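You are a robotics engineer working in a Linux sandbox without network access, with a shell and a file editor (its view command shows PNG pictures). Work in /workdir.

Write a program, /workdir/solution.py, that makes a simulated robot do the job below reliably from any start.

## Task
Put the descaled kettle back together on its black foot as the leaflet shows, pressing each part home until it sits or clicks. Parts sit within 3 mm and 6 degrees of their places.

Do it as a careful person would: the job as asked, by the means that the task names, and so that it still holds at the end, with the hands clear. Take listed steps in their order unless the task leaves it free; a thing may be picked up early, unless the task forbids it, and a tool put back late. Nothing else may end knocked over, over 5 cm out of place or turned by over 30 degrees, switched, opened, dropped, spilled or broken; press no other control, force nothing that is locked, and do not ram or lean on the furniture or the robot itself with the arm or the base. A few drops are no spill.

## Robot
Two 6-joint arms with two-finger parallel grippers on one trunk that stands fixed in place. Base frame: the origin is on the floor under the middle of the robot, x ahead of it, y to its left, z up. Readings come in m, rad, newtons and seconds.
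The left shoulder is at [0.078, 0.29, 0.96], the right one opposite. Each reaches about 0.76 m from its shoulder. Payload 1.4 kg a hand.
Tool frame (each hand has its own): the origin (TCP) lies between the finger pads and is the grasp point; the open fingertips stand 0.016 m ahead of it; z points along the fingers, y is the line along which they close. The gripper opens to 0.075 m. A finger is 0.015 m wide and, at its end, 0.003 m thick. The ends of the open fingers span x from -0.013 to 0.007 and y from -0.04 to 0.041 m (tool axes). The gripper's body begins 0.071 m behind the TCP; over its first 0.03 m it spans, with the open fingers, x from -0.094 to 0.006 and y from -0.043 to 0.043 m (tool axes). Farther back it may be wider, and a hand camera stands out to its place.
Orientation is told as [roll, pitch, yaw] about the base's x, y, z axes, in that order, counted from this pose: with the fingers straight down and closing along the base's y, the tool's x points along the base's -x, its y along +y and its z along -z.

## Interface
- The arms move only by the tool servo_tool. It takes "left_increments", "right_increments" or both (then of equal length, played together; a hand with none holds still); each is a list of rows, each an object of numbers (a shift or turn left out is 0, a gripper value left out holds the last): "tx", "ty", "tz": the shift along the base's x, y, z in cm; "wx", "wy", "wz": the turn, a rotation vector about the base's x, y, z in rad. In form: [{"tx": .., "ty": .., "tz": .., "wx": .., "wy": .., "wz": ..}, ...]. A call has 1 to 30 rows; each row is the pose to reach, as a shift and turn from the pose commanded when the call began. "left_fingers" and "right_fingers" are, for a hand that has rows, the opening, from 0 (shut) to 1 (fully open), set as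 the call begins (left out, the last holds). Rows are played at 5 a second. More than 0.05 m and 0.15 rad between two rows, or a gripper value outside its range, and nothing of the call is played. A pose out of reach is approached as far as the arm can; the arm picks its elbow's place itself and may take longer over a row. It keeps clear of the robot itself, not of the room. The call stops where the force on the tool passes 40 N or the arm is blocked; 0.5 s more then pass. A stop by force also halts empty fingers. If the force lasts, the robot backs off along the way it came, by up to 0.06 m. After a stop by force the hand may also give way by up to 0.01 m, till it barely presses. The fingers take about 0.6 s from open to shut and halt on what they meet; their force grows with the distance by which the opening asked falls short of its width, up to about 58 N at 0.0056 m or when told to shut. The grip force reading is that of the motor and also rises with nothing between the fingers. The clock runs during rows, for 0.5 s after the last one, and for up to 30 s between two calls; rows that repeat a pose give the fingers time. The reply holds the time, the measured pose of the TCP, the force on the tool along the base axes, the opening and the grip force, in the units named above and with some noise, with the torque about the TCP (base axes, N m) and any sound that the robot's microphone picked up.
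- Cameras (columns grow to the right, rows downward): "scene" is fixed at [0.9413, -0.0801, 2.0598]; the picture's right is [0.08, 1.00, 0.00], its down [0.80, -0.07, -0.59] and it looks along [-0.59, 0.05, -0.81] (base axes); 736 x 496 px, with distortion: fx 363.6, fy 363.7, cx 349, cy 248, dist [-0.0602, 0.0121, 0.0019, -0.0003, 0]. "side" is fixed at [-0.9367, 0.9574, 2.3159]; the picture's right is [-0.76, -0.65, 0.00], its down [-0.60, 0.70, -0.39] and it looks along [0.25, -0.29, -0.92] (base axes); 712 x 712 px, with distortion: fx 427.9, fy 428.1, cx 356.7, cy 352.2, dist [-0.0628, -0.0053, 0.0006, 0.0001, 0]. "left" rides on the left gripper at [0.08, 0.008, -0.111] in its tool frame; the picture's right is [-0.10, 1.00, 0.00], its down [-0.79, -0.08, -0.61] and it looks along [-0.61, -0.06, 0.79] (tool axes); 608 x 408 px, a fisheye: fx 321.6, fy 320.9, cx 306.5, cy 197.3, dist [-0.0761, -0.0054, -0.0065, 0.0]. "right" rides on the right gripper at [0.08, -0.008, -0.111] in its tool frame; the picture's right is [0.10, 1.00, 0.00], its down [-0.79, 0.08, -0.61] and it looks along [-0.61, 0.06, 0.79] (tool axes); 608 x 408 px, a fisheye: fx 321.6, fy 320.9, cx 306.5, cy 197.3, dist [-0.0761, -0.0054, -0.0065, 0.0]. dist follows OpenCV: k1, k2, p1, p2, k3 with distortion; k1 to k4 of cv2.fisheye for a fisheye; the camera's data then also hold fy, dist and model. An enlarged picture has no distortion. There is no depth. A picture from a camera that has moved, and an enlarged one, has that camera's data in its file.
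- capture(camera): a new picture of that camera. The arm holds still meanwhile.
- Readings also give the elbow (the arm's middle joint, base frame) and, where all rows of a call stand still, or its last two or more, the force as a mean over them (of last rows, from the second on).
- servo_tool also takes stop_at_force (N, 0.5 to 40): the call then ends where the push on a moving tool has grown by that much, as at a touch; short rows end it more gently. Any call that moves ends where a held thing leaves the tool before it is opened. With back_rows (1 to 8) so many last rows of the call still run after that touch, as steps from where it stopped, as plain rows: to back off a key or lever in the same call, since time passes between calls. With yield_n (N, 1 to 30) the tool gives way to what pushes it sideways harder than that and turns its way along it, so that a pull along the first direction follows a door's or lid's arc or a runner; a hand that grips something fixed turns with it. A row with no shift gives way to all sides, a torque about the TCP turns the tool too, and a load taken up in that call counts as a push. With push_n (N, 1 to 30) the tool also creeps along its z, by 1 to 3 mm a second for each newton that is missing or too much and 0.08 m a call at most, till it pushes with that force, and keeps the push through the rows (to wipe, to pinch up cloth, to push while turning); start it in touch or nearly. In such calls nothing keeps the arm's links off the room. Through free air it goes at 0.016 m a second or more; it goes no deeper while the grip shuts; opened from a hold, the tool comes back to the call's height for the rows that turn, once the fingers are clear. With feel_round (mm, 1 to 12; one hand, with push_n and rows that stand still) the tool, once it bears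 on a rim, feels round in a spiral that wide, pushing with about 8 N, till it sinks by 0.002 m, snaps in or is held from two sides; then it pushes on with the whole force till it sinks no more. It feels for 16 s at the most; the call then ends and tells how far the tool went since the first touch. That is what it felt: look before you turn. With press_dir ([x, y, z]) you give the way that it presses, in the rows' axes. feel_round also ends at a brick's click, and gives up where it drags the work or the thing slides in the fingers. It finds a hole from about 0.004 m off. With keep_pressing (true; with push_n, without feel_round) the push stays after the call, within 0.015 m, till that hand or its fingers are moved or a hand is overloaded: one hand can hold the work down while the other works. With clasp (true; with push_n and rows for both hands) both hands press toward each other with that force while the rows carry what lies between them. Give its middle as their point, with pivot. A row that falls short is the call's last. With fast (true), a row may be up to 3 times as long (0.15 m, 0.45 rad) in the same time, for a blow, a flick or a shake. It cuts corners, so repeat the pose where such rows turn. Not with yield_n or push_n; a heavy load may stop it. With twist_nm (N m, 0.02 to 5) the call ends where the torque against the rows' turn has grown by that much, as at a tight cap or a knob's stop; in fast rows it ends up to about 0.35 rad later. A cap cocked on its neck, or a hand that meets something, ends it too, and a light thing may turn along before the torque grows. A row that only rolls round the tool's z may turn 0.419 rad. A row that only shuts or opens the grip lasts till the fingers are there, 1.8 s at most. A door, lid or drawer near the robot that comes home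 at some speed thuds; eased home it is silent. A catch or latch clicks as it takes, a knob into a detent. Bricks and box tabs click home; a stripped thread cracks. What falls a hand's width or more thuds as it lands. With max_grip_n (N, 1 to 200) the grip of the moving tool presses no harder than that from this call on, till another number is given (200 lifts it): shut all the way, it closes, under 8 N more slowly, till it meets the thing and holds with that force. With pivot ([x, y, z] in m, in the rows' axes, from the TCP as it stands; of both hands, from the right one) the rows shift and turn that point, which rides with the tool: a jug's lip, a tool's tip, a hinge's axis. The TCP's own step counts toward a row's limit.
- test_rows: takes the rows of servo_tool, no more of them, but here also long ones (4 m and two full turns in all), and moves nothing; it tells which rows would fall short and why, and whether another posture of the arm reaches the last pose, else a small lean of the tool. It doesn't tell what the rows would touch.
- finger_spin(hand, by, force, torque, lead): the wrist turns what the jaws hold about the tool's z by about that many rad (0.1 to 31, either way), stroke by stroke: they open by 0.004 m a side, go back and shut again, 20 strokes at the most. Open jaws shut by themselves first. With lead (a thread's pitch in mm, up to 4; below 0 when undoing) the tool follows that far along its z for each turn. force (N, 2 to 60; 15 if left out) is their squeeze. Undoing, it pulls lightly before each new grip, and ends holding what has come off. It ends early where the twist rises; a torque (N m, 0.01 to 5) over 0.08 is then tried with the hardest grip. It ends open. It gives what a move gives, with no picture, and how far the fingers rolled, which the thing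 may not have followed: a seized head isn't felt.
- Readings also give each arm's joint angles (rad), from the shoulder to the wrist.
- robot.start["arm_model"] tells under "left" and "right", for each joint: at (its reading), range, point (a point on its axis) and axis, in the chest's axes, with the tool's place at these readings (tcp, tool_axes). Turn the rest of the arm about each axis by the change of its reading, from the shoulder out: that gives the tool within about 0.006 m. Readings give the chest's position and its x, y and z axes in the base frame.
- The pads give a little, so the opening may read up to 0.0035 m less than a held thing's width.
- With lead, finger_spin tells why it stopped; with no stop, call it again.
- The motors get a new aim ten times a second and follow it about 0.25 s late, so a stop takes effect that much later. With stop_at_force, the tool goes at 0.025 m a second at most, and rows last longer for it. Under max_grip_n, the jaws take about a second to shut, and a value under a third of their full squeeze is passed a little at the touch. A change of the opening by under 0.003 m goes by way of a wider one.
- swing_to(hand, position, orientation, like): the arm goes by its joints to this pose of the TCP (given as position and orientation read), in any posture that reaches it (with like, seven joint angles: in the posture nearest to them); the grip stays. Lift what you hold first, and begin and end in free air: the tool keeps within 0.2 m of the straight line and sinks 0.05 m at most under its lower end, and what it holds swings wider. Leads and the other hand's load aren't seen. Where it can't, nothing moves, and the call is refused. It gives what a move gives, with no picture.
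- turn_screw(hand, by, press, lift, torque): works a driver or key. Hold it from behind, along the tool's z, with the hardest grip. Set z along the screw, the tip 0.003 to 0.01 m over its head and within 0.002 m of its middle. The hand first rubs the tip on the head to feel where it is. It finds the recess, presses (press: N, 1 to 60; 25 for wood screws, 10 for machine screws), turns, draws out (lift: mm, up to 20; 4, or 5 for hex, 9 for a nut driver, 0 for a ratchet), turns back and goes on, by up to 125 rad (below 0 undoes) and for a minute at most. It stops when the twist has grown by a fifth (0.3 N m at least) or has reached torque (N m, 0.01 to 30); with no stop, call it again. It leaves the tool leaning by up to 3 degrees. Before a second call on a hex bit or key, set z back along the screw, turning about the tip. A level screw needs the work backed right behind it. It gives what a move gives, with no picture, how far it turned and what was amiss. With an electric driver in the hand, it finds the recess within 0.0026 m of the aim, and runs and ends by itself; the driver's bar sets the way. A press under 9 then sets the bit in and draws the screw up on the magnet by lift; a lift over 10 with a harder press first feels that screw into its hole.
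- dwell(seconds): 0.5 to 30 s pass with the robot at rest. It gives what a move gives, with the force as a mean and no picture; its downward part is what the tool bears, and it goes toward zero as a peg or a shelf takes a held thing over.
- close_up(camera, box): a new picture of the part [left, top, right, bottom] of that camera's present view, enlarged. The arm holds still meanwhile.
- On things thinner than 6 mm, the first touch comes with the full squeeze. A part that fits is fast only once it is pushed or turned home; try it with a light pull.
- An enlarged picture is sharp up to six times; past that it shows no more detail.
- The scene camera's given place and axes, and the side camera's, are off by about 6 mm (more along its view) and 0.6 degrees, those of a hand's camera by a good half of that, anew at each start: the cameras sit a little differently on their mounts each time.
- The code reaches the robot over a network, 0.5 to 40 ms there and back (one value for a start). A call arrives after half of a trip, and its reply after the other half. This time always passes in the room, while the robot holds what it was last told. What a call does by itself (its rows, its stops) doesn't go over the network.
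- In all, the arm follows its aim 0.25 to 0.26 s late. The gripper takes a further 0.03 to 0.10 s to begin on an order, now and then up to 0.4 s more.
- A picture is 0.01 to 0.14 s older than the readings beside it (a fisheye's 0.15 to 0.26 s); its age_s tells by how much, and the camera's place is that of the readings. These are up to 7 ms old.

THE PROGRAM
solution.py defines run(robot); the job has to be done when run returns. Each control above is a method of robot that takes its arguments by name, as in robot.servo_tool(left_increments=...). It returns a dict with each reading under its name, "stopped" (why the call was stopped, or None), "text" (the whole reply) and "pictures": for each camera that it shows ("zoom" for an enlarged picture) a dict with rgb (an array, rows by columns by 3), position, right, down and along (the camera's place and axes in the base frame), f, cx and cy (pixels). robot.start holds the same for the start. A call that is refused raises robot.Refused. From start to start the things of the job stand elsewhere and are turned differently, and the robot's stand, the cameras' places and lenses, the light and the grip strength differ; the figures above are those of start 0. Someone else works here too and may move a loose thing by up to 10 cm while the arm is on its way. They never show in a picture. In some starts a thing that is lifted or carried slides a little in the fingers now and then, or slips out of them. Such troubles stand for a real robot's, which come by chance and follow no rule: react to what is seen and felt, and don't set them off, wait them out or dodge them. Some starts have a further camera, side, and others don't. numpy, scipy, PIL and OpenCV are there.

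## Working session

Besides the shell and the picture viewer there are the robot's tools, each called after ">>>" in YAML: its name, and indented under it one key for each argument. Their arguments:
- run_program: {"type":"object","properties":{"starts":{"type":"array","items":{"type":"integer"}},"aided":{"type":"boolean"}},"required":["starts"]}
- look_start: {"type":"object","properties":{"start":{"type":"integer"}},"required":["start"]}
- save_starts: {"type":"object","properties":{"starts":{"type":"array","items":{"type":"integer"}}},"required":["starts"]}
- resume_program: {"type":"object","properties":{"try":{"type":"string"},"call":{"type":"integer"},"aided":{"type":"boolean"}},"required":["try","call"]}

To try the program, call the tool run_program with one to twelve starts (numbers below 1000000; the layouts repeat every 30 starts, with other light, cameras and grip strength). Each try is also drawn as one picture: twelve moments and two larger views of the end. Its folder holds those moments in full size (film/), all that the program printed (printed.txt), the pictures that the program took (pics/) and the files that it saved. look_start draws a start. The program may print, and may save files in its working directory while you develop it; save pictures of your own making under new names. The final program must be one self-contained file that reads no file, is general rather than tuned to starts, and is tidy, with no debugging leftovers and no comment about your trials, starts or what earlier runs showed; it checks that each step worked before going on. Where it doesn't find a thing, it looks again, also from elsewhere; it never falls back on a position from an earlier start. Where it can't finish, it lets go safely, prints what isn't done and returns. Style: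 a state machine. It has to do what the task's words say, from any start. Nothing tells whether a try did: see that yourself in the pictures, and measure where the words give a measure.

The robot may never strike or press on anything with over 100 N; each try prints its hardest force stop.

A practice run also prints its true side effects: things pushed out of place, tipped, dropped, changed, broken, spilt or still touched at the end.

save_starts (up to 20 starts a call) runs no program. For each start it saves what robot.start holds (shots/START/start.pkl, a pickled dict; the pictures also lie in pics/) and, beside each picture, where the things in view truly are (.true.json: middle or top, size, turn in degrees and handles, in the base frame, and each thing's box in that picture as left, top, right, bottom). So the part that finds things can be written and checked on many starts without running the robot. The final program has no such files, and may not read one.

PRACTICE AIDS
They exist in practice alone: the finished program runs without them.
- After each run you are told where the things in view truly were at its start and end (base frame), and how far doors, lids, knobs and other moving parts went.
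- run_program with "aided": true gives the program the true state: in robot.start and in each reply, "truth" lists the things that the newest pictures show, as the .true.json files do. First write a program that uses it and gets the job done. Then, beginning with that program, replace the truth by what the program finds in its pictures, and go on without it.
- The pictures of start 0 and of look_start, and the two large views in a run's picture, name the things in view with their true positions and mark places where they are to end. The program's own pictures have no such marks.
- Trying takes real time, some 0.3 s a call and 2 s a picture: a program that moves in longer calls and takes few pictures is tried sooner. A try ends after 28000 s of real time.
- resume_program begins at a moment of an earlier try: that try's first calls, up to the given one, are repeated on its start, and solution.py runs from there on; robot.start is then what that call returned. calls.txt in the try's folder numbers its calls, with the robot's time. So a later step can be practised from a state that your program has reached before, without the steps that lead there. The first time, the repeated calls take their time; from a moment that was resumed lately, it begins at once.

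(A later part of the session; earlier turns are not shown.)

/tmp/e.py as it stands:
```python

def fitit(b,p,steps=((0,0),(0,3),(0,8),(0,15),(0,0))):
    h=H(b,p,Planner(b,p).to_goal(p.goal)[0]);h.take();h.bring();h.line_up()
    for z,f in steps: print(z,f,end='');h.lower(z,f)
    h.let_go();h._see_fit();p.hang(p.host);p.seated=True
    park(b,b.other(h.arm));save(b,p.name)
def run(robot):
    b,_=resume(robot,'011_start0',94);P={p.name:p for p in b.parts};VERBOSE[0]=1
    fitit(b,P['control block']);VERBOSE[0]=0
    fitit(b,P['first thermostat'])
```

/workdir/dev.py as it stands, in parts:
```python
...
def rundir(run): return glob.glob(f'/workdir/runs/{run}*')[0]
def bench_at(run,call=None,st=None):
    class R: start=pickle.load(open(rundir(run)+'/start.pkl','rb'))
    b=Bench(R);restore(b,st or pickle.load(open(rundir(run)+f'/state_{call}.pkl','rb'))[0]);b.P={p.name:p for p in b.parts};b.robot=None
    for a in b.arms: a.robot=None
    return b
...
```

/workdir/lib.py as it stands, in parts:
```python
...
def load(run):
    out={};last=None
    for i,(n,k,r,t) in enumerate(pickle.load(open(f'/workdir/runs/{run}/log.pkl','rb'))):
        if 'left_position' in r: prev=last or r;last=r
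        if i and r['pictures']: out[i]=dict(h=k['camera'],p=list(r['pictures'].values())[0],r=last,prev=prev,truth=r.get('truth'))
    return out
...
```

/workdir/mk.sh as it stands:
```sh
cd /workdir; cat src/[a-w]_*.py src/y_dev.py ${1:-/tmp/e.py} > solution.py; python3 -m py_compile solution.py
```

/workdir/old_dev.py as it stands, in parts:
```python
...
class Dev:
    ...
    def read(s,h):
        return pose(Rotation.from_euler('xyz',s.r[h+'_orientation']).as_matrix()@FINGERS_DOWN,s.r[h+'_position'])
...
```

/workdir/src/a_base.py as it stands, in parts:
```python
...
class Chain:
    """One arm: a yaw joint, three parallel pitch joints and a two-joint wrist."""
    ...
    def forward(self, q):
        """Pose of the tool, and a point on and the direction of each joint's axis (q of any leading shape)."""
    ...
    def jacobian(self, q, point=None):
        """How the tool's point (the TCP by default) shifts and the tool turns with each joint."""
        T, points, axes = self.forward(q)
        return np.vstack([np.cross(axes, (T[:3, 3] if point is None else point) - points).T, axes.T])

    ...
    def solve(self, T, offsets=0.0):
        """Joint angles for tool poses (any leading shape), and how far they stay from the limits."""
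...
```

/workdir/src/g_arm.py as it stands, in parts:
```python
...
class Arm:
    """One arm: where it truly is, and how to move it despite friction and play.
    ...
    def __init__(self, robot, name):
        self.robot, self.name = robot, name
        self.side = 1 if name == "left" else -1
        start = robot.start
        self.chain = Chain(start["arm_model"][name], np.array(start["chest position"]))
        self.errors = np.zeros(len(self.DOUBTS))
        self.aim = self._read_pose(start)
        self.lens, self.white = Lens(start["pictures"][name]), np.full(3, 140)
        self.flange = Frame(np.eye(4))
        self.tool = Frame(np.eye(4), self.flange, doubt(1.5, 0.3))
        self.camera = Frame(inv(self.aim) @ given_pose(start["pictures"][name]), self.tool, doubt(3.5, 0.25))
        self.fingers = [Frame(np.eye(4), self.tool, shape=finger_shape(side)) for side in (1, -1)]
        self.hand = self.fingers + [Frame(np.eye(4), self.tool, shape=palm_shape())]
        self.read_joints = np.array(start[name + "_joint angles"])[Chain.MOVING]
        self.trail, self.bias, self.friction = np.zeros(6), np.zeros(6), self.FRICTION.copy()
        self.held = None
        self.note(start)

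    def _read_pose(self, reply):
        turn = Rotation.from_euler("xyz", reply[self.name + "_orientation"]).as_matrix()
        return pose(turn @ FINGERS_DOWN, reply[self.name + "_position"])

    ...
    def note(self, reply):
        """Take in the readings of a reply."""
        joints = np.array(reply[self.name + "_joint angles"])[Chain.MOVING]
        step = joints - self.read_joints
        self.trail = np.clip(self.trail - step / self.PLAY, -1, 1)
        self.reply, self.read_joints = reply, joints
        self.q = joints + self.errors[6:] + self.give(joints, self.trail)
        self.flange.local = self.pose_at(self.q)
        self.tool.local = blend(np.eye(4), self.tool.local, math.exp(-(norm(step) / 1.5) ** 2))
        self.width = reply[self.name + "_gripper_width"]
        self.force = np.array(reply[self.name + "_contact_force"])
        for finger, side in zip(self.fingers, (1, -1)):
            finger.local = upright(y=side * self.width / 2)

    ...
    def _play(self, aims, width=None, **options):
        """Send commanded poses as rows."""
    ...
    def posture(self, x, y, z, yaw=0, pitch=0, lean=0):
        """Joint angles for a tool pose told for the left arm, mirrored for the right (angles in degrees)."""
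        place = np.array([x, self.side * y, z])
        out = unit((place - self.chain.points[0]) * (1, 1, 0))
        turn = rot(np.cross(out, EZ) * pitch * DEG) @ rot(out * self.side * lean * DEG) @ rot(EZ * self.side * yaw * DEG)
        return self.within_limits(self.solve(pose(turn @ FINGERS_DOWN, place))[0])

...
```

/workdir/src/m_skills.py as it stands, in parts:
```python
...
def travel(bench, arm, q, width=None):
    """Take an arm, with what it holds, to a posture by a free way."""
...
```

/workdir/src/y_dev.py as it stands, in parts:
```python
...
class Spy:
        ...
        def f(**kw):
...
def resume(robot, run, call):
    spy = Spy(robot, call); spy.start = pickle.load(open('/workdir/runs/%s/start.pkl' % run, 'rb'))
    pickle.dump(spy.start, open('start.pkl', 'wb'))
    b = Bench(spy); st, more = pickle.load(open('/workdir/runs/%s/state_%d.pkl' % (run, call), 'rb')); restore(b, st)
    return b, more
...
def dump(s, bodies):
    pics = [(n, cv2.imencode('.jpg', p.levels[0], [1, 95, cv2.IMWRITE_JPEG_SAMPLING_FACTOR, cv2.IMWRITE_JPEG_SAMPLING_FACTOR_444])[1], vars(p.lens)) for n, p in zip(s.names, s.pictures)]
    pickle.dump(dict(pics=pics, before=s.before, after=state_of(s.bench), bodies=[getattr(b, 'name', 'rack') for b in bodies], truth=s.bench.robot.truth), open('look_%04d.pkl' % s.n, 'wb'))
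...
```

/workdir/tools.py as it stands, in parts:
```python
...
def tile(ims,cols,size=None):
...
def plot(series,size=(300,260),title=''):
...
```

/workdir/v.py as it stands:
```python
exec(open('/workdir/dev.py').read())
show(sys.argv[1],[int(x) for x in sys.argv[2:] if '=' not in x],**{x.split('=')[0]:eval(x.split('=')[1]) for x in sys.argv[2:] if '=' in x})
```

>>> resume_program:
  try: "011_start0"
  call: 94
  aided: true

```text
start 0: the program ran to its end; ended at 300 s after 104 calls; force stops 0; side effects: none; picture: runs/012_start0/film.png
truly, at the start (base frame, m): kettle foot middle [0.555, -0.026, 0.765], turned 176.0 degrees; control block middle [0.483, -0.515, 0.747], turned -151.0 degrees; heating plate middle [0.398, -0.021, 0.753], turned -92.0 degrees; seal ring middle [0.426, 0.431, 0.756], turned -108.0 degrees; limescale filter middle [0.4, -0.543, 0.744], turned 139.0 degrees; steam pipe middle [0.538, -0.215, 0.783], turned -90.0 degrees; water gauge middle [0.518, -0.275, 0.796], turned -90.0 degrees; thermostat middle [0.342, -0.428, 0.749], turned 129.0 degrees; thermostat middle [0.532, -0.415, 0.757], turned 121.0 degrees; steel jug middle [0.467, 0.225, 0.81], turned 32.0 degrees; kettle handle middle [0.357, -0.234, 0.761], turned -138.0 degrees; switch block middle [0.472, -0.249, 0.758], turned -153.0 degrees; pilot lens middle [0.586, -0.173, 0.749], turned 149.0 degrees; rocker cap middle [0.568, -0.458, 0.748], turned -52.0 degrees; dished lid middle [0.613, -0.326, 0.763], turned -177.0 degrees; lid knob middle [0.524, -0.129, 0.75], turned -39.0 degrees
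truly, at the end (base frame, m): kettle foot middle [0.393, -0.005, 0.765], turned 76.0 degrees; control block middle [0.388, -0.026, 0.759], turned -104.0 degrees; heating plate middle [0.556, 0.348, 0.761], turned -80.0 degrees; seal ring middle [0.426, 0.431, 0.756], turned -108.0 degrees; limescale filter middle [0.4, -0.543, 0.744], turned 139.0 degrees; steam pipe middle [0.538, -0.215, 0.783], turned -90.0 degrees; water gauge middle [0.518, -0.275, 0.796], turned -90.0 degrees; thermostat middle [0.375, -0.023, 0.767], turned 59.0 degrees; thermostat middle [0.532, -0.415, 0.757], turned 121.0 degrees; steel jug middle [0.467, 0.225, 0.81], turned 32.0 degrees; kettle handle middle [0.357, -0.234, 0.761], turned -138.0 degrees; switch block middle [0.472, -0.249, 0.758], turned -153.0 degrees; pilot lens middle [0.586, -0.173, 0.749], turned 149.0 degrees; rocker cap middle [0.568, -0.458, 0.748], turned -52.0 degrees; dished lid middle [0.613, -0.326, 0.763], turned -177.0 degrees; lid knob middle [0.524, -0.129, 0.75], turned -39.0 degrees
de [0.3  0.25 0.95] [ 0.05 -0.17 -0.16] tip 32.4 Fz 0.6 bias [-1.  0. -4.  1. -1. -3.] fr [ 4.4 13.9  7.5  3.3  4.1  5.2]
    glide [-0.04 -0.14  0.76] [ 0.02 -0.12  0.13] tip 32.2 Fz 0.6 bias [-1.  2. -5.  4. -3. -2.] fr [ 4.4 14.4  7.9  3.9  4.7  4.9]
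  fit 121 0.57 0.62 [ 1.37 -0.34 18.89] [-0.23 -0.29  0.34] slop [-1.63 -0.24 -0.78] F 0.6
    glide [-0.01  0.03  0.23] [-0.02  0.    0.25] tip 31.7 Fz -0.8 bias [-1.  2. -4.  4. -3.  0.] fr [ 4.4 14.4  8.   4.   4.7  5.5]
  fit 124 0.63 0.61 [-0.52  0.18 17.94] [0.01 0.16 0.15] slop [-1.14 -0.22 -0.62] F -0.8
0 0  fit 127 0.44 0.61 [-0.36  0.16  0.89] [-0.07  0.08 -0.21] slop [-1.53  0.47 -2.  ] F 1.5
0 3  fit 130 0.44 0.62 [-0.24 -0.06  0.75] [-0.13  0.04 -0.05] slop [-1.46  0.13 -2.35] F 6.3
0 8  fit 133 0.45 0.62 [-0.13 -0.13  0.46] [-0.23 -0.27 -0.24] slop [-1.84  0.5  -3.35] F 10.1
0 15  fit 136 0.44 0.62 [-0.08 -0.14  0.41] [-0.45 -0.47 -0.21] slop [-1.71  0.38 -4.49] F 17.0
0 0  fit 139 0.43 0.62 [-0.1  -0.07  0.86] [-0.15  0.29 -0.07] slop [-1.11  0.24 -1.62] F 1.7
    glide [-1.36 -1.08 -2.03] [-0.32  0.39 -0.01] tip 41.9 Fz -1.9 bias [-1. -1. -4.  4. -3.  0.] fr [ 4.4 15.   8.   4.   4.7  5.5]
  fit 143 0.83 0.62 [-0.2  -0.03  0.6 ] [-0.15 -0.32  0.3 ] slop [-1.78 -0.27 -1.13] F -1.9
== control block  call 145  t 229 cpu 5
first thermostat r0.7[7/7 0/4] pinch [ 0.  0. 14.] pad [ 0.  0. 11.]
  loose 147 0.82 [-2.47 -0.71  0.4 ] [-1.28  6.32  0.03] slop [-0.42  0.23  1.99]
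  loose 152 0.72 [-0.44  0.09  0.4 ] [-0.16  0.6  -0.  ] slop [-1.   -0.06  1.85]
  grip 17.8 of 19.0 28.8
  held 161 0.46 [-2.15  0.12 -0.07] [-0.01 -0.13  0.03]
  fit 167 0.72 0.81 [-7.76 -2.05 19.31] [-0.74 -0.25 -0.  ] slop [-0.38  0.86 -0.3 ] F 0.7
  fit 173 0.84 0.81 [-1.23 -0.56 10.99] [-0.04  0.26 -0.  ] slop [-0.51 -0.05  0.69] F -1.9
  fit 177 0.84 0.81 [ 0.1   0.48 12.09] [ 0.09  0.08 -0.  ] slop [-0.28  0.08  1.  ] F -1.8
0 0  fit 180 0.72 0.77 [ 0.21 -0.    1.44] [-0.1   0.02 -0.  ] slop [-0.11  0.28 -0.24] F 0.4
0 3  fit 183 0.73 0.78 [-0.04  0.15  0.12] [ 0.08  0.08 -0.  ] slop [ 0.21  0.31 -0.63] F 5.9
0 8  fit 186 0.74 0.78 [-0.    0.12  0.1 ] [-0.02 -0.09  0.  ] slop [ 0.48  0.29 -0.88] F 8.7
0 15  fit 189 0.74 0.81 [-0.05  0.16  0.12] [ 0.05  0.09 -0.  ] slop [ 0.89  1.49 -3.11] F 18.4
0 0  fit 192 0.79 0.78 [-0.05  0.17  0.22] [ 0.16  0.13 -0.  ] slop [-0.23 -0.34  0.63] F -0.2
  fit 196 0.77 0.82 [0.04 0.03 0.04] [ 0.01  0.16 -0.  ] slop [ 0.66 -0.75  0.62] F -2.4
== first thermostat  call 198  t 300 cpu 12
```

```bash
cd /workdir && head -22 runs/012_start0/printed.txt | cut -c1-220; python3 v.py 012 124 143 147 152 161 177 196 cols=4 size=420
```

```text
control block r2.1[1/7 0/4] pinch [0. 0. 8.] pad [ 0.  0. 11.]
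   [95] 
  loose 97 0.83 [-2.01 -0.66 -0.13] [ 0.14 -0.84  0.24] slop [-0.14  0.73 -0.61]
    glide [-3.59  1.05 -4.29] [ 0.24  1.02 -0.11] tip 16.2 Fz 0.1 bias [ 1.  1. -3. -1. -5. -1.] fr [ 4.2 10.5  8.   4.   5.1  6.5]
    glide [ 0.91  0.54 -2.33] [ 0.31 -0.2   0.06] tip 18.2 Fz -1.2 bias [ 1. -2. -3.  3.  0.  0.] fr [ 4.2 11.1  8.   3.4  4.5  6.3]
    glide [-2.4   2.01 -2.12] [0.57 0.53 0.06] tip 18.4 Fz -2.0 bias [ 1. -4. -5.  0.  2.  1.] fr [ 4.2 11.7  7.6  2.9  5.   6.6]
    glide [ 1.61 -1.36  0.88] [-0.28 -0.25 -0.14] tip 21.4 Fz -1.4 bias [ 1. -5.  2.  0.  1. -0.] fr [ 4.2 11.9  7.   2.8  4.6  6.2]
    glide [-1.7   0.82 -0.89] [ 0.11  0.25 -0.06] tip 19.6 Fz -1.2 bias [ 1. -3. -6.  0.  1. -1.] fr [ 4.2 11.5  6.4  2.8  4.7  6.3]
    glide [ 2.88 -1.76  5.37] [-0.44 -0.68  0.28] tip 7.9 Fz 1.6 bias [ 1.  1. -1.  0.  1.  1.] fr [ 4.2 12.1  7.   2.9  4.7  5.7]
    glide [-0.64  1.02 -1.  ] [ 0.09 -0.01 -0.14] tip 1.5 Fz 2.0 bias [  1.   2. -10.   6.   1.   0.] fr [ 4.2 12.6  6.4  2.3  4.7  5.3]
    glide [-0.91  0.37  0.04] [0.05 0.31 0.06] tip 2.6 Fz 0.0 bias [ 1.  2. -8.  3. -0.  0.] fr [ 4.2 12.3  6.   1.7  4.4  5.2]
  loose 106 0.85 [-0.29 -0.15 -0.15] [ 0.01 -0.22 -0.18] slop [-0.02  0.73 -0.69]
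    glide [0.62 0.2  0.03] [-0.13  0.18 -0.01] tip 2.4 Fz -0.4 bias [-0. -0. -1. -2. -2. -1.] fr [ 4.5 12.9  6.6  2.3  4.9  4.9]
  grip 29.6 of 30.0 27.2
    glide [-1.93  1.07 -4.03] [0.19 0.31 0.  ] tip 20.1 Fz -2.4 bias [ -0.  -2. -10.   7.  -2.  -1.] fr [ 4.5 13.3  7.2  2.9  4.9  4.9]
  held 111 0.79 [ 0.77  0.04 -1.27] [ 0.09  0.05 -0.31]
  fit 117 0.66 0.60 [-0.38  0.95 28.96] [ 0.14 -0.1  -1.22] slop [-0.62 -0.41 -0.6 ] F 1.6
    glide [0.3  0.25 0.95] [ 0.05 -0.17 -0.16] tip 32.4 Fz 0.6 bias [-1.  0. -4.  1. -1. -3.] fr [ 4.4 13.9  7.5  3.3  4.1  5.2]
    glide [-0.04 -0.14  0.76] [ 0.02 -0.12  0.13] tip 32.2 Fz 0.6 bias [-1.  2. -5.  4. -3. -2.] fr [ 4.4 14.4  7.9  3.9  4.7  4.9]
  fit 121 0.57 0.62 [ 1.37 -0.34 18.89] [-0.23 -0.29  0.34] slop [-1.63 -0.24 -0.78] F 0.6
    glide [-0.01  0.03  0.23] [-0.02  0.    0.25] tip 31.7 Fz -0.8 bias [-1.  2. -4.  4. -3.  0.] fr [ 4.4 14.4  8.   4.   4.7  5.5]
  fit 124 0.63 0.61 [-0.52  0.18 17.94] [0.01 0.16 0.15] slop [-1.14 -0.22 -0.62] F -0.8
```

View /tmp/a.png

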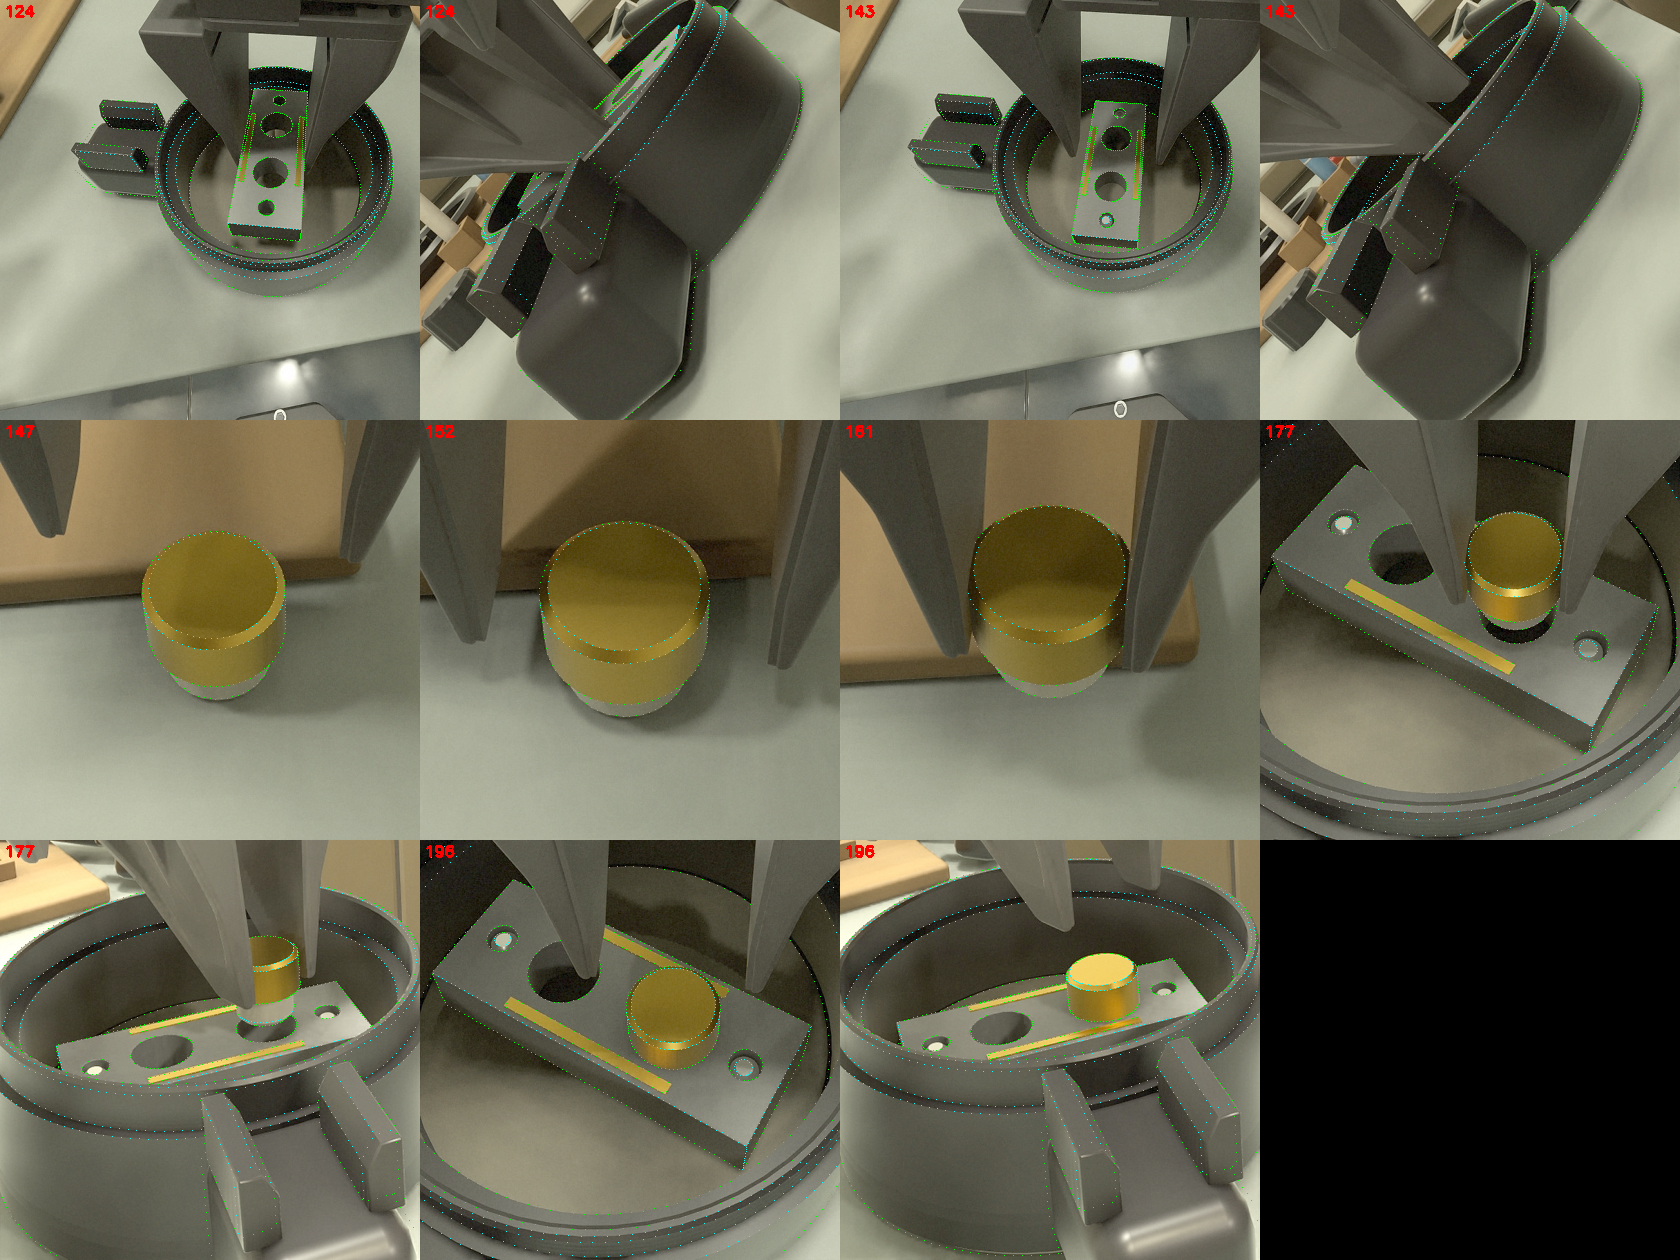

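```bash
cd /workdir && cat > /tmp/e2.py <<'E'

def run(robot):
    b,_=resume(robot,'011_start0',53);rng=np.random.default_rng(1);L=[]
    a=b.arms[1]
    for post in ((.39,.03,.9,30,0),(.56,.42,.88,0,12)):
        q0=a.posture(*post);travel(b,a,q0);print(q0)
        for i in range(110):
            r=a.read_joints.copy();sel=rng.random(6)<(.45 if i%2 else 1)
            sg=np.where(rng.random(6)<.5+np.clip((q0-a.q)/.04,-.5,.5),1,-1)
            cmd=r+sel*sg*(Arm.FRICTION+rng.uniform(-1,8,6)*1e-3)
            prev=a.chain.solve(a.aim)[0]
            a._play([a.chain.forward(cmd)[0]]*(3 if i%3 else 2));L.append((r,cmd,a.read_joints.copy(),prev,sel,i))
    pickle.dump(L,open('ctl.pkl','wb'))
E
sh mk.sh /tmp/e2.py
```

```text
(no output)
```

>>> resume_program:
  try: "011_start0"
  call: 53

```text
start 0: the program ran to its end; ended at 332 s after 222 calls; force stops 0; side effects: none; picture: runs/013_start0/film.png
truly, at the start (base frame, m): kettle foot middle [0.555, -0.026, 0.765], turned 176.0 degrees; control block middle [0.483, -0.515, 0.747], turned -151.0 degrees; heating plate middle [0.398, -0.021, 0.753], turned -92.0 degrees; seal ring middle [0.426, 0.431, 0.756], turned -108.0 degrees; limescale filter middle [0.4, -0.543, 0.744], turned 139.0 degrees; steam pipe middle [0.538, -0.215, 0.783], turned -90.0 degrees; water gauge middle [0.518, -0.275, 0.796], turned -90.0 degrees; thermostat middle [0.342, -0.428, 0.749], turned 129.0 degrees; thermostat middle [0.532, -0.415, 0.757], turned 121.0 degrees; steel jug middle [0.467, 0.225, 0.81], turned 32.0 degrees; kettle handle middle [0.357, -0.234, 0.761], turned -138.0 degrees; switch block middle [0.472, -0.249, 0.758], turned -153.0 degrees; pilot lens middle [0.586, -0.173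, 0.749], turned 149.0 degrees; rocker cap middle [0.568, -0.458, 0.748], turned -52.0 degrees; dished lid middle [0.613, -0.326, 0.763], turned -177.0 degrees; lid knob middle [0.524, -0.129, 0.75], turned -39.0 degrees
truly, at the end (base frame, m): kettle foot middle [0.555, -0.026, 0.765], turned 176.0 degrees; control block middle [0.483, -0.515, 0.747], turned -151.0 degrees; heating plate middle [0.398, -0.021, 0.753], turned -92.0 degrees; seal ring middle [0.426, 0.431, 0.756], turned -108.0 degrees; limescale filter middle [0.4, -0.543, 0.744], turned 139.0 degrees; steam pipe middle [0.538, -0.215, 0.783], turned -90.0 degrees; water gauge middle [0.518, -0.275, 0.796], turned -90.0 degrees; thermostat middle [0.342, -0.428, 0.749], turned 129.0 degrees; thermostat middle [0.532, -0.415, 0.757], turned 121.0 degrees; steel jug middle [0.467, 0.225, 0.81], turned 32.0 degrees; kettle handle middle [0.357, -0.234, 0.761], turned -138.0 degrees; switch block middle [0.472, -0.249, 0.758], turned -153.0 degrees; pilot lens middle [0.586, -0.173, 0.749], turned 149.0 degrees; rocker cap middle [0.568, -0.458, 0.748], turned -52.0 degrees; dished lid middle [0.613, -0.326, 0.763], turned -177.0 degrees; lid knob middle [0.524, -0.129, 0.75], turned -39.0 degrees
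   [54] 
[0.62 0.69 1.24 1.22 1.56 1.14]
[-0.21  1.    0.77  1.18  1.58 -0.21]
```

```bash
cd /workdir && cat > /tmp/t.py <<'E'
exec(open('/workdir/dev.py').read())
L=pickle.load(open(rundir('013')+'/ctl.pkl','rb'));r,c,f,pv,sel,i=map(np.array,zip(*L));ims=[]
for h in (np.s_[:110],np.s_[110:]):
  for j in range(6):
    x=(c-r)[h,j]*1e3;y=(f-r)[h,j]*1e3;k=i[h]%3>0;ims.append(plot([(x[m:m+1],y[m:m+1]) for m in range(0)]+[(np.sort(x[k]),y[k][np.argsort(x[k])]),(np.sort(x[~k]),y[~k][np.argsort(x[~k])])],title='J%d'%(j+1)))
    up=x>Arm.FRICTION[j]*1e3+3;dn=x<-Arm.FRICTION[j]*1e3-3;z=x==0
    print(j+1,'up %.1f+-%.1f dn %.1f+-%.1f idle rms %.1f'%((x-y)[up].mean(),(x-y)[up].std(),(x-y)[dn].mean(),(x-y)[dn].std(),np.sqrt((y[z]**2).mean())))
cv2.imwrite('/tmp/a.png',tile(ims,6))
E
python3 /tmp/t.py
```

```text
1 up 3.7+-1.2 dn -4.7+-1.3 idle rms 1.6
2 up 14.6+-1.8 dn -15.3+-1.5 idle rms 0.7
3 up 6.7+-3.7 dn -6.2+-3.0 idle rms 2.5
4 up 1.0+-3.0 dn -4.6+-2.9 idle rms 2.5
5 up 5.0+-2.8 dn -6.7+-2.1 idle rms 1.2
6 up 5.0+-1.8 dn -5.5+-1.7 idle rms 0.8
1 up 3.6+-1.2 dn -5.3+-1.6 idle rms 1.7
2 up 14.7+-1.9 dn -15.0+-1.8 idle rms 1.4
3 up -7.4+-0.0 dn -8.8+-5.4 idle rms 4.8
4 up 4.4+-4.2 dn -0.8+-3.9 idle rms 3.7
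5 up 4.6+-1.6 dn -6.3+-2.1 idle rms 1.3
6 up 6.5+-1.6 dn -5.9+-1.9 idle rms 0.6
```

View /tmp/a.png

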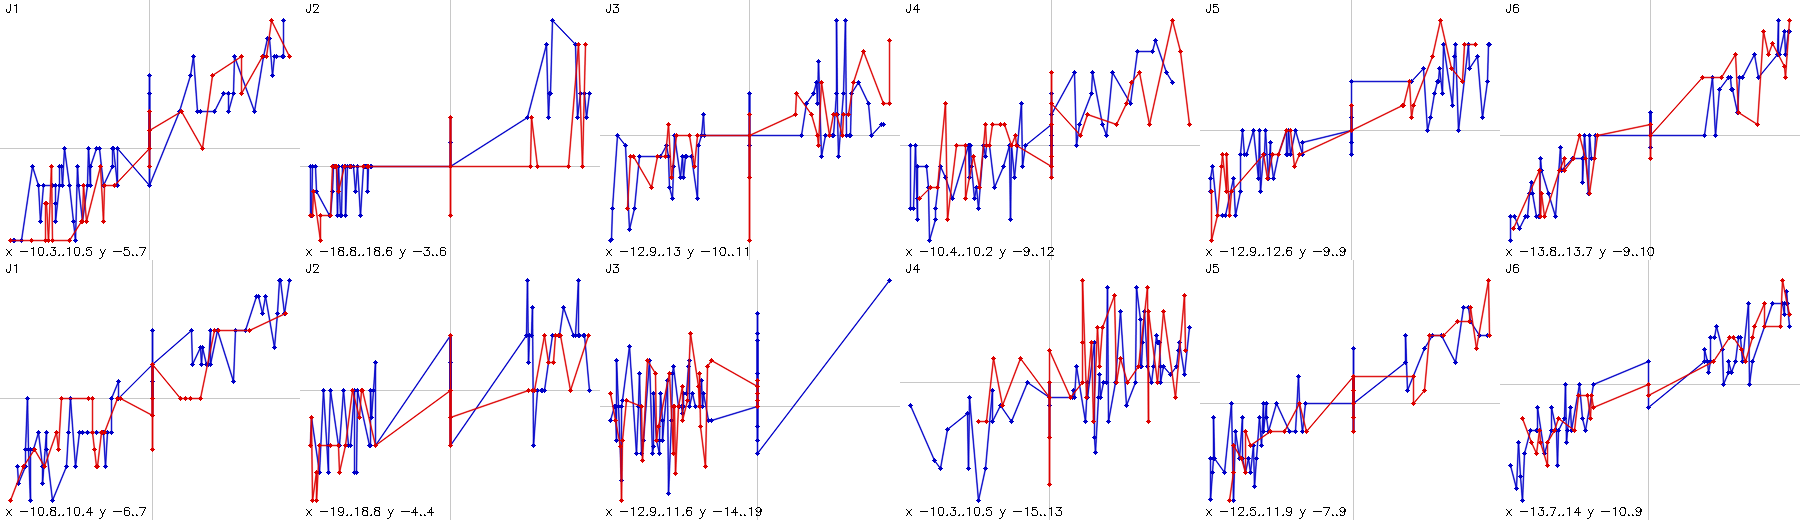

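```bash
cd /workdir && cat > /tmp/t.py <<'E'
exec(open('/workdir/dev.py').read())
L=pickle.load(open(rundir('013')+'/ctl.pkl','rb'));r,c,f,pv,sel,i=map(np.array,zip(*L))
for j in range(6): print(sorted(Counter((f[:110,j]*1e3).round().astype(int).tolist()).items()))
b=bench_at('011',53);ch=b.arms[1].chain
np.set_printoptions(precision=0)
for k in list(range(20,34))+list(range(150,170)): print(k,(c[k]-r[k])*1e3,(f[k]-r[k])*1e3,(c[k]-f[k])*1e3)
E
python3 /tmp/t.py
```

```text
[(616, 2), (618, 4), (620, 6), (621, 2), (623, 2), (625, 4), (627, 4), (628, 5), (630, 9), (632, 18), (634, 20), (635, 12), (637, 9), (639, 12), (641, 1)]
[(667, 1), (668, 2), (670, 5), (672, 14), (674, 6), (675, 17), (677, 12), (679, 26), (681, 15), (682, 6), (684, 5), (686, 1)]
[(1223, 2), (1225, 3), (1227, 9), (1229, 3), (1230, 9), (1232, 1), (1234, 5), (1236, 6), (1237, 7), (1239, 8), (1241, 6), (1243, 5), (1244, 10), (1246, 14), (1248, 10), (1250, 5), (1251, 2), (1253, 3), (1255, 2)]
[(1168, 5), (1169, 5), (1171, 3), (1173, 7), (1175, 11), (1176, 8), (1178, 8), (1180, 5), (1182, 6), (1183, 2), (1185, 4), (1187, 3), (1189, 5), (1190, 2), (1192, 2), (1194, 6), (1196, 5), (1197, 8), (1199, 7), (1201, 7), (1204, 1)]
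[(1560, 1), (1562, 2), (1564, 1), (1566, 1), (1567, 6), (1569, 6), (1571, 14), (1573, 8), (1574, 10), (1576, 12), (1578, 6), (1580, 10), (1581, 12), (1583, 10), (1585, 8), (1588, 3)]
[(1107, 4), (1108, 1), (1110, 3), (1112, 3), (1114, 8), (1115, 9), (1117, 7), (1119, 8), (1121, 4), (1122, 3), (1124, 9), (1126, 2), (1127, 5), (1129, 5), (1131, 4), (1133, 10), (1134, 4), (1136, 5), (1138, 10), (1140, 3), (1141, 1), (1143, 1), (1145, 1)]
20 [  4. -13.   9.  -5.  -5. -14.] [ 2.  0. 11. -6.  0. -7.] [  2. -13.  -2.   1.  -5.  -7.]
21 [ 0.  0. -7.  0.  0.  0.] [ 0.  0.  1. -3.  2.  1.] [ 0.  0. -8.  3. -2. -1.]
22 [ -6.  13. -13.   3. -10.  -5.] [ -4.   3. -10.   7.  -2.   0.] [-2. 10. -3. -4. -8. -5.]
23 [ -4. -14.   0.   0.   0.  -9.] [-1.  0.  0. -2.  0. -1.] [ -3. -14.   0.   2.   0.  -8.]
24 [  8. -15.   8. -10. -12.   7.] [ 5. -1.  2. -5. -2.  5.] [  3. -14.   6.  -5. -10.   2.]
25 [ -5.   0.   6.   0. -13. -12.] [-2.  0.  7.  0. -3. -5.] [ -3.   0.  -1.   0. -10.  -7.]
26 [-10. -14.  -6.   2.  -7. -12.] [-5.  0. -4.  7. -2. -7.] [ -5. -14.  -2.  -5.  -5.  -5.]
27 [  9. -16.  -8.   0.  -6.   0.] [ 7. -2. -2. -2.  0.  1.] [  2. -14.  -6.   2.  -6.  -1.]
28 [ 10.  17.  -8.   6.  -8. -13.] [ 7.  5. -1.  4. -5. -8.] [ 3. 12. -7.  2. -3. -5.]
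29 [ -5. -19.   0. -10.   0.   0.] [-4. -2.  0. -6.  0.  0.] [ -1. -17.   0.  -4.   0.   0.]
30 [ -4. -17.   7.   7.  -7.  -7.] [-1. -3.  5.  2. -2.  0.] [ -3. -14.   2.   5.  -5.  -7.]
31 [-6. 18. -7. -6. 12.  0.] [-2.  3. -2. -3.  4.  0.] [-4. 15. -5. -3.  8.  0.]
32 [-10. -12. -13.  -5.  -8.  -7.] [ -5.   0. -10.   0.  -4.  -4.] [ -5. -12.  -3.  -5.  -4.  -3.]
33 [ 0. 11.  0. -5.  9. 13.] [1. 2. 0. 0. 5. 6.] [-1.  9.  0. -5.  4.  7.]
150 [  3. -10.  -8.   7.  -8. -10.] [ 4. -2.  4.  2. -2. -4.] [ -1.  -8. -12.   5.  -6.  -6.]
151 [10.  0.  0.  8.  0.  0.] [5. 2. 3. 0. 2. 2.] [ 5. -2. -3.  8. -2. -2.]
152 [  7. -19. -12.   7.  -4. -11.] [  4.  -4. -14.  12.  -2.  -4.] [  3. -15.   2.  -5.  -2.  -7.]
153 [ 8. 10.  0.  3.  0.  0.] [ 5.  4. 11. -7.  2.  0.] [  3.   6. -11.  10.  -2.   0.]
154 [ -6. -14.  -6.   8.  -9.   7.] [-4. -2.  2.  6. -5.  4.] [ -2. -12.  -8.   2.  -4.   3.]
155 [ 0. 19. -5.  0. -6.  0.] [  0.   2.   3. -13.  -2.   0.] [ 0. 17. -8. 13. -4.  0.]
156 [ -8.  11.  -8.   2.  -5. -11.] [-3.  3. -5. -1.  2. -4.] [-5.  8. -3.  3. -7. -7.]
157 [-10.  17.   0.   0.  10.   9.] [-4.  2. 10. -2.  7.  4.] [ -6.  15. -10.   2.   3.   5.]
158 [ -7.  15. -10.   9.   5.  13.] [-3.  2.  7. -2.  0.  5.] [ -4.  13. -17.  11.   5.   8.]
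159 [10.  0. -6. 10.  0. -7.] [ 5.  0.  2.  4.  0. -3.] [ 5.  0. -8.  6.  0. -4.]
160 [  6. -13. -10.   5.  -8. -12.] [ 4.  0.  0.  0.  0. -6.] [  2. -13. -10.   5.  -8.  -6.]
161 [3. 0. 0. 0. 0. 0.] [ 0.  0.  4. -2.  0.  0.] [ 3.  0. -4.  2.  0.  0.]
162 [ -9. -16. -10.   8.   5. -13.] [-6. -2.  5.  2.  1. -8.] [ -3. -14. -15.   6.   4.  -5.]
163 [  9.   0. -12.   4.   0. -11.] [ 6.  2.  0.  1.  0. -2.] [  3.  -2. -12.   3.   0.  -9.]
164 [ 2. 14. -5.  7. 10. 11.] [0. 1. 5. 2. 6. 7.] [  2.  13. -10.   5.   4.   4.]
165 [-4.  0.  0.  8.  0.  6.] [-2.  0.  0.  2.  0.  2.] [-2.  0.  0.  6.  0.  4.]
166 [  3.  18.  -7.   8. -12.   8.] [ 2.  2.  0.  5. -4.  1.] [ 1. 16. -7.  3. -8.  7.]
167 [ 0.  0. -5. 10.  0.  0.] [ 0. -2. -3. 11.  2.  0.] [ 0.  2. -2. -1. -2.  0.]
168 [ -5. -17. -12.   2.  -8.  13.] [-2. -3.  1. -2.  0.  6.] [ -3. -14. -13.   4.  -8.   7.]
169 [ 0.  0. -7.  3.  0.  0.] [ 0.  2. -1.  0.  0.  0.] [ 0. -2. -6.  3.  0.  0.]
```

```bash
cd /workdir && python3 - <<'E'
p='/workdir/src/g_arm.py';s=open(p).read()
s=s.replace('''np.array(start[name + "_joint angles"])[Chain.MOVING]''','self.chain.solve(self.aim)[0]')
s=s.replace('''        """Take in the readings of a reply."""
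        joints = np.array(reply[self.name + "_joint angles"])[Chain.MOVING]''','''        """Take in the readings of a reply; the tool's pose is read more finely than the joints are."""
        joints = self.chain.solve(self._read_pose(reply))[0]''')
open(p,'w').write(s)
E
cat > /tmp/t.py <<'E'
exec(open('/workdir/dev.py').read())
for s in (0,3,5,6):
  D=pickle.load(open(f'runs/009_start{s}/survey.pkl','rb'))
  class R: start=D['start']
  for n in ('left','right'):
    a=Arm(R,n);E=[]
    for v in D['views']:
        if v['arm']==n: a.note(v['reply']);E.append(a.read_joints-np.array(v['reply'][n+'_joint angles'])[Chain.MOVING])
    print(np.mean(E,0)*1e3,np.std(E,0)*1e3,(np.vstack([a.chain.points[[0,1,2,3,4]],a.chain.tool[:3,3]])[:,[0,2]]*1e3).round(1).ravel())
E
python3 /tmp/t.py
cat > /tmp/e2.py <<'E'

def run(robot):
    b,_=resume(robot,'011_start0',53);rng=np.random.default_rng(1);L=[]
    a=b.arms[1];F=np.array([4,15,7,3,5.5,5.5])*1e-3
    for post in ((.39,.03,.9,30,0),(.56,.42,.88,0,12)):
        q0=a.posture(*post);travel(b,a,q0);print(q0)
        for i in range(100):
            r=a.read_joints.copy();sg=np.where(rng.random(6)<.5+np.clip((q0-a.q)/.04,-.5,.5),1,-1)
            cmd=r+sg*(F+rng.uniform(6,14,6)*1e-3);m=i%5;fk=lambda q:a.chain.forward(q)[0]
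            if m==0: rows=[fk(cmd)]
            if m==1: rows=[fk(cmd)]*3
            if m==2: rows=[fk(cmd)]*6
            if m==3: rows=[fk(r+sg*F+(cmd-r-sg*F)*k) for k in (.4,.7,.9,1,1,1)]
            if m==4: cmd=r;rows=[fk(r)]*3
            a._play(rows);L.append((r,cmd,a.read_joints.copy(),sg,m))
    pickle.dump(L,open('ctl.pkl','wb'))
E
sh mk.sh /tmp/e2.py
```

```text
[ 0.1  -0.21  0.88 -0.55 -0.13  0.78] [0.85 0.54 0.53 1.21 0.67 0.74] [  60.   919.2   80.   960.1   80.  1224.1  325.  1284.1  364.5 1210.1  281.1 1043.8]
[-0.95 -0.14  0.39 -1.17 -0.65 -0.58] [0.66 0.68 0.77 1.01 0.81 1.08] [  60.   919.2   80.   960.1   80.  1224.1  324.9 1284.1  364.5 1210.2  281.  1043.8]
[ 0.43  0.4   0.03 -0.67  0.13  0.49] [0.84 0.94 0.89 0.87 0.93 1.02] [  59.9  919.3   79.9  960.2   79.9 1224.2  324.9 1284.2  364.5 1210.2  280.9 1043.9]
[-0.39  0.87  0.09 -0.69 -0.17 -0.22] [0.55 0.71 0.85 0.88 0.84 0.7 ] [  59.9  919.3   79.9  960.2   79.9 1224.2  324.8 1284.2  364.4 1210.2  280.9 1043.9]
[-0.16 -0.31 -0.52 -0.41  0.15 -0.02] [0.88 1.16 1.11 0.87 0.88 0.61] [  59.9  919.    79.8  959.9   79.9 1223.9  324.9 1284.   364.4 1209.9  280.8 1043.6]
[ 0.31  0.5  -0.62  0.47  0.02  0.03] [0.65 0.83 0.97 1.11 0.69 0.58] [  59.9  919.    79.9  959.9   79.9 1223.9  324.9 1284.   364.4 1210.   281.  1043.7]
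[-0.9  -0.26  0.41 -0.1   0.04 -0.59] [0.7  0.57 1.09 0.71 0.74 0.78] [  59.9  919.1   79.9  960.    79.9 1224.   324.9 1284.   364.4 1209.9  280.9 1043.7]
[ 0.91 -0.15 -0.61  0.51  0.39  1.19] [0.45 0.56 0.97 1.36 1.21 0.47] [  59.9  919.1   79.9  960.    79.9 1224.   324.9 1284.   364.4 1210.   280.8 1043.7]
```

>>> resume_program:
  try: "011_start0"
  call: 53

```text
start 0: the program ran to its end; ended at 356 s after 202 calls; force stops 0; side effects: none; picture: runs/014_start0/film.png
truly, at the start (base frame, m): kettle foot middle [0.555, -0.026, 0.765], turned 176.0 degrees; control block middle [0.483, -0.515, 0.747], turned -151.0 degrees; heating plate middle [0.398, -0.021, 0.753], turned -92.0 degrees; seal ring middle [0.426, 0.431, 0.756], turned -108.0 degrees; limescale filter middle [0.4, -0.543, 0.744], turned 139.0 degrees; steam pipe middle [0.538, -0.215, 0.783], turned -90.0 degrees; water gauge middle [0.518, -0.275, 0.796], turned -90.0 degrees; thermostat middle [0.342, -0.428, 0.749], turned 129.0 degrees; thermostat middle [0.532, -0.415, 0.757], turned 121.0 degrees; steel jug middle [0.467, 0.225, 0.81], turned 32.0 degrees; kettle handle middle [0.357, -0.234, 0.761], turned -138.0 degrees; switch block middle [0.472, -0.249, 0.758], turned -153.0 degrees; pilot lens middle [0.586, -0.173, 0.749], turned 149.0 degrees; rocker cap middle [0.568, -0.458, 0.748], turned -52.0 degrees; dished lid middle [0.613, -0.326, 0.763], turned -177.0 degrees; lid knob middle [0.524, -0.129, 0.75], turned -39.0 degrees
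truly, at the end (base frame, m): kettle foot middle [0.555, -0.026, 0.765], turned 176.0 degrees; control block middle [0.483, -0.515, 0.747], turned -151.0 degrees; heating plate middle [0.398, -0.021, 0.753], turned -92.0 degrees; seal ring middle [0.426, 0.431, 0.756], turned -108.0 degrees; limescale filter middle [0.4, -0.543, 0.744], turned 139.0 degrees; steam pipe middle [0.538, -0.215, 0.783], turned -90.0 degrees; water gauge middle [0.518, -0.275, 0.796], turned -90.0 degrees; thermostat middle [0.342, -0.428, 0.749], turned 129.0 degrees; thermostat middle [0.532, -0.415, 0.757], turned 121.0 degrees; steel jug middle [0.467, 0.225, 0.81], turned 32.0 degrees; kettle handle middle [0.357, -0.234, 0.761], turned -138.0 degrees; switch block middle [0.472, -0.249, 0.758], turned -153.0 degrees; pilot lens middle [0.586, -0.173, 0.749], turned 149.0 degrees; rocker cap middle [0.568, -0.458, 0.748], turned -52.0 degrees; dished lid middle [0.613, -0.326, 0.763], turned -177.0 degrees; lid knob middle [0.524, -0.129, 0.75], turned -39.0 degrees
   [54] 
[0.62 0.69 1.24 1.22 1.56 1.14]
[-0.21  1.    0.77  1.18  1.58 -0.21]
```

```bash
cd /workdir && cat > /tmp/t.py <<'E'
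exec(open('/workdir/dev.py').read())
L=pickle.load(open(rundir('014')+'/ctl.pkl','rb'));r,c,f,sg,m=map(np.array,zip(*L));ch=bench_at('011',53).arms[1].chain
np.set_printoptions(precision=1)
for h in (np.arange(200)<100,np.arange(200)>=100):
  for k in range(5):
    s=h&(m==k);e=(c-f)[s]*1e3;fr=(e*sg[s]).mean(0)*(k<4);res=e-fr*sg[s];J=ch.jacobian(r[s].mean(0))
    print(k,'fr',fr,'bias',res.mean(0),'sd',res.std(0),'cart',(res@J.T).std(0))
  s=h&(m<4);e=(c-f)[s]*1e3;res=e-(e*sg[s]).mean(0)*sg[s];res-=res.mean(0);x=res@J.T
  print('lag1',[(round(np.corrcoef(x[1:,j],x[:-1,j])[0,1],2).item()) for j in range(6)])
  X=np.c_[sg[s],np.ones(s.sum())];B=np.linalg.lstsq(X,e,rcond=None)[0];print(B.T,(e-X@B).std(0))
E
python3 /tmp/t.py
```

```text
0 fr [ 5.7 17.4  6.5  3.   6.3  5.8] bias [ 1.1 -1.8 -4.4  0.6 -0.1  0.8] sd [1.7 3.1 4.6 3.4 2.  1.6] cart [0.8 0.7 0.8 2.5 3.1 1.9]
1 fr [ 5.6 19.1  8.3  4.   5.9  6.5] bias [ 0.5  0.6 -2.   1.1 -0.1  0.8] sd [1.5 3.3 5.1 4.1 1.9 2. ] cart [0.7 0.6 1.  2.3 3.4 2.4]
2 fr [ 5.  17.1  8.3  3.2  5.8  6.4] bias [ 0.5  0.3 -2.7  1.1 -0.5  0.3] sd [1.7 4.1 4.5 3.1 2.7 2.3] cart [0.7 0.6 1.  2.8 3.5 2.5]
3 fr [ 4.4 15.9  8.7  4.1  6.9  6.6] bias [ 0.8 -1.9 -2.3  0.9 -0.7 -0.1] sd [0.9 3.  3.3 2.7 2.3 2.4] cart [0.7 0.4 0.9 2.  3.6 2.3]
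4 fr [-0.  0.  0. -0. -0. -0.] bias [ 0.1  0.6 -0.7  0.9  0.  -0.2] sd [1.3 1.2 1.6 2.  1.1 1. ] cart [0.3 0.6 0.4 1.4 1.6 1.1]
lag1 [-0.0, 0.09, -0.04, -0.29, -0.11, -0.02]
[[ 5.2 -0.4 -0.5 -0.2  0.4 -0.   0.6]
 [ 0.  17.4  0.5  0.4  0.   0.1 -0.9]
 [ 0.5 -0.7  6.5 -0.5 -0.3  0.3 -3.4]
 [-0.6  0.6  0.3  3.5  0.1 -0.2  1.2]
 [ 0.2  0.   0.1  0.   6.1  0.3 -0.3]
 [-0.4 -0.3  0.2 -0.3 -0.1  6.3  0.5]] [1.5 3.7 4.3 3.3 2.3 2.1]
0 fr [ 5.6 17.3  5.4  2.8  5.3  5.9] bias [ 0.3 -4.1  3.9 -2.6  0.5  0.3] sd [1.3 4.  8.4 5.1 1.9 1.4] cart [0.9 0.7 2.3 2.3 4.7 1.8]
1 fr [ 5.5 19.2  3.   2.4  5.7  7. ] bias [ 1.2 -2.3  2.2 -1.5  0.5  0.2] sd [1.8 2.7 7.5 4.8 2.2 1.9] cart [0.9 0.9 1.6 2.  3.9 2.4]
2 fr [ 5.2 19.4  4.2  5.2  5.7  6. ] bias [ 0.8 -0.9  2.7 -0.5  1.5 -0.5] sd [1.  3.6 7.3 5.2 2.5 1.6] cart [1.  0.7 3.  2.8 6.3 1.6]
3 fr [ 4.5 15.5  3.3  3.4  7.   5.4] bias [ 0.6 -3.6  4.1 -2.8  0.7  0.5] sd [1.1 3.3 6.8 4.8 2.3 2.3] cart [1.  0.5 2.  1.9 5.8 2.1]
4 fr [-0. -0. -0. -0. -0. -0.] bias [-0.1  0.4  0.4 -1.4 -0.5 -0.6] sd [1.4 2.1 5.6 3.7 1.1 0.7] cart [0.5 0.7 1.2 1.1 2.6 1.5]
lag1 [0.08, -0.13, -0.0, 0.03, -0.07, -0.12]
[[ 5.2  0.2  0.1 -0.2  0.4  0.2  0.7]
 [ 0.2 17.  -1.4 -0.1 -0.3  0.6 -2.8]
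 [-0.1 -2.3  3.4 -0.6  0.9 -0.3  2.4]
 [ 0.   2.   0.   2.9 -0.   0.3 -1.4]
 [ 0.8 -0.3 -0.3 -0.8  6.2  0.4  0.5]
 [-0.1  0.  -0.1  0.2  0.4  6.1  0.4]] [1.4 3.4 7.2 4.7 2.1 1.9]
```

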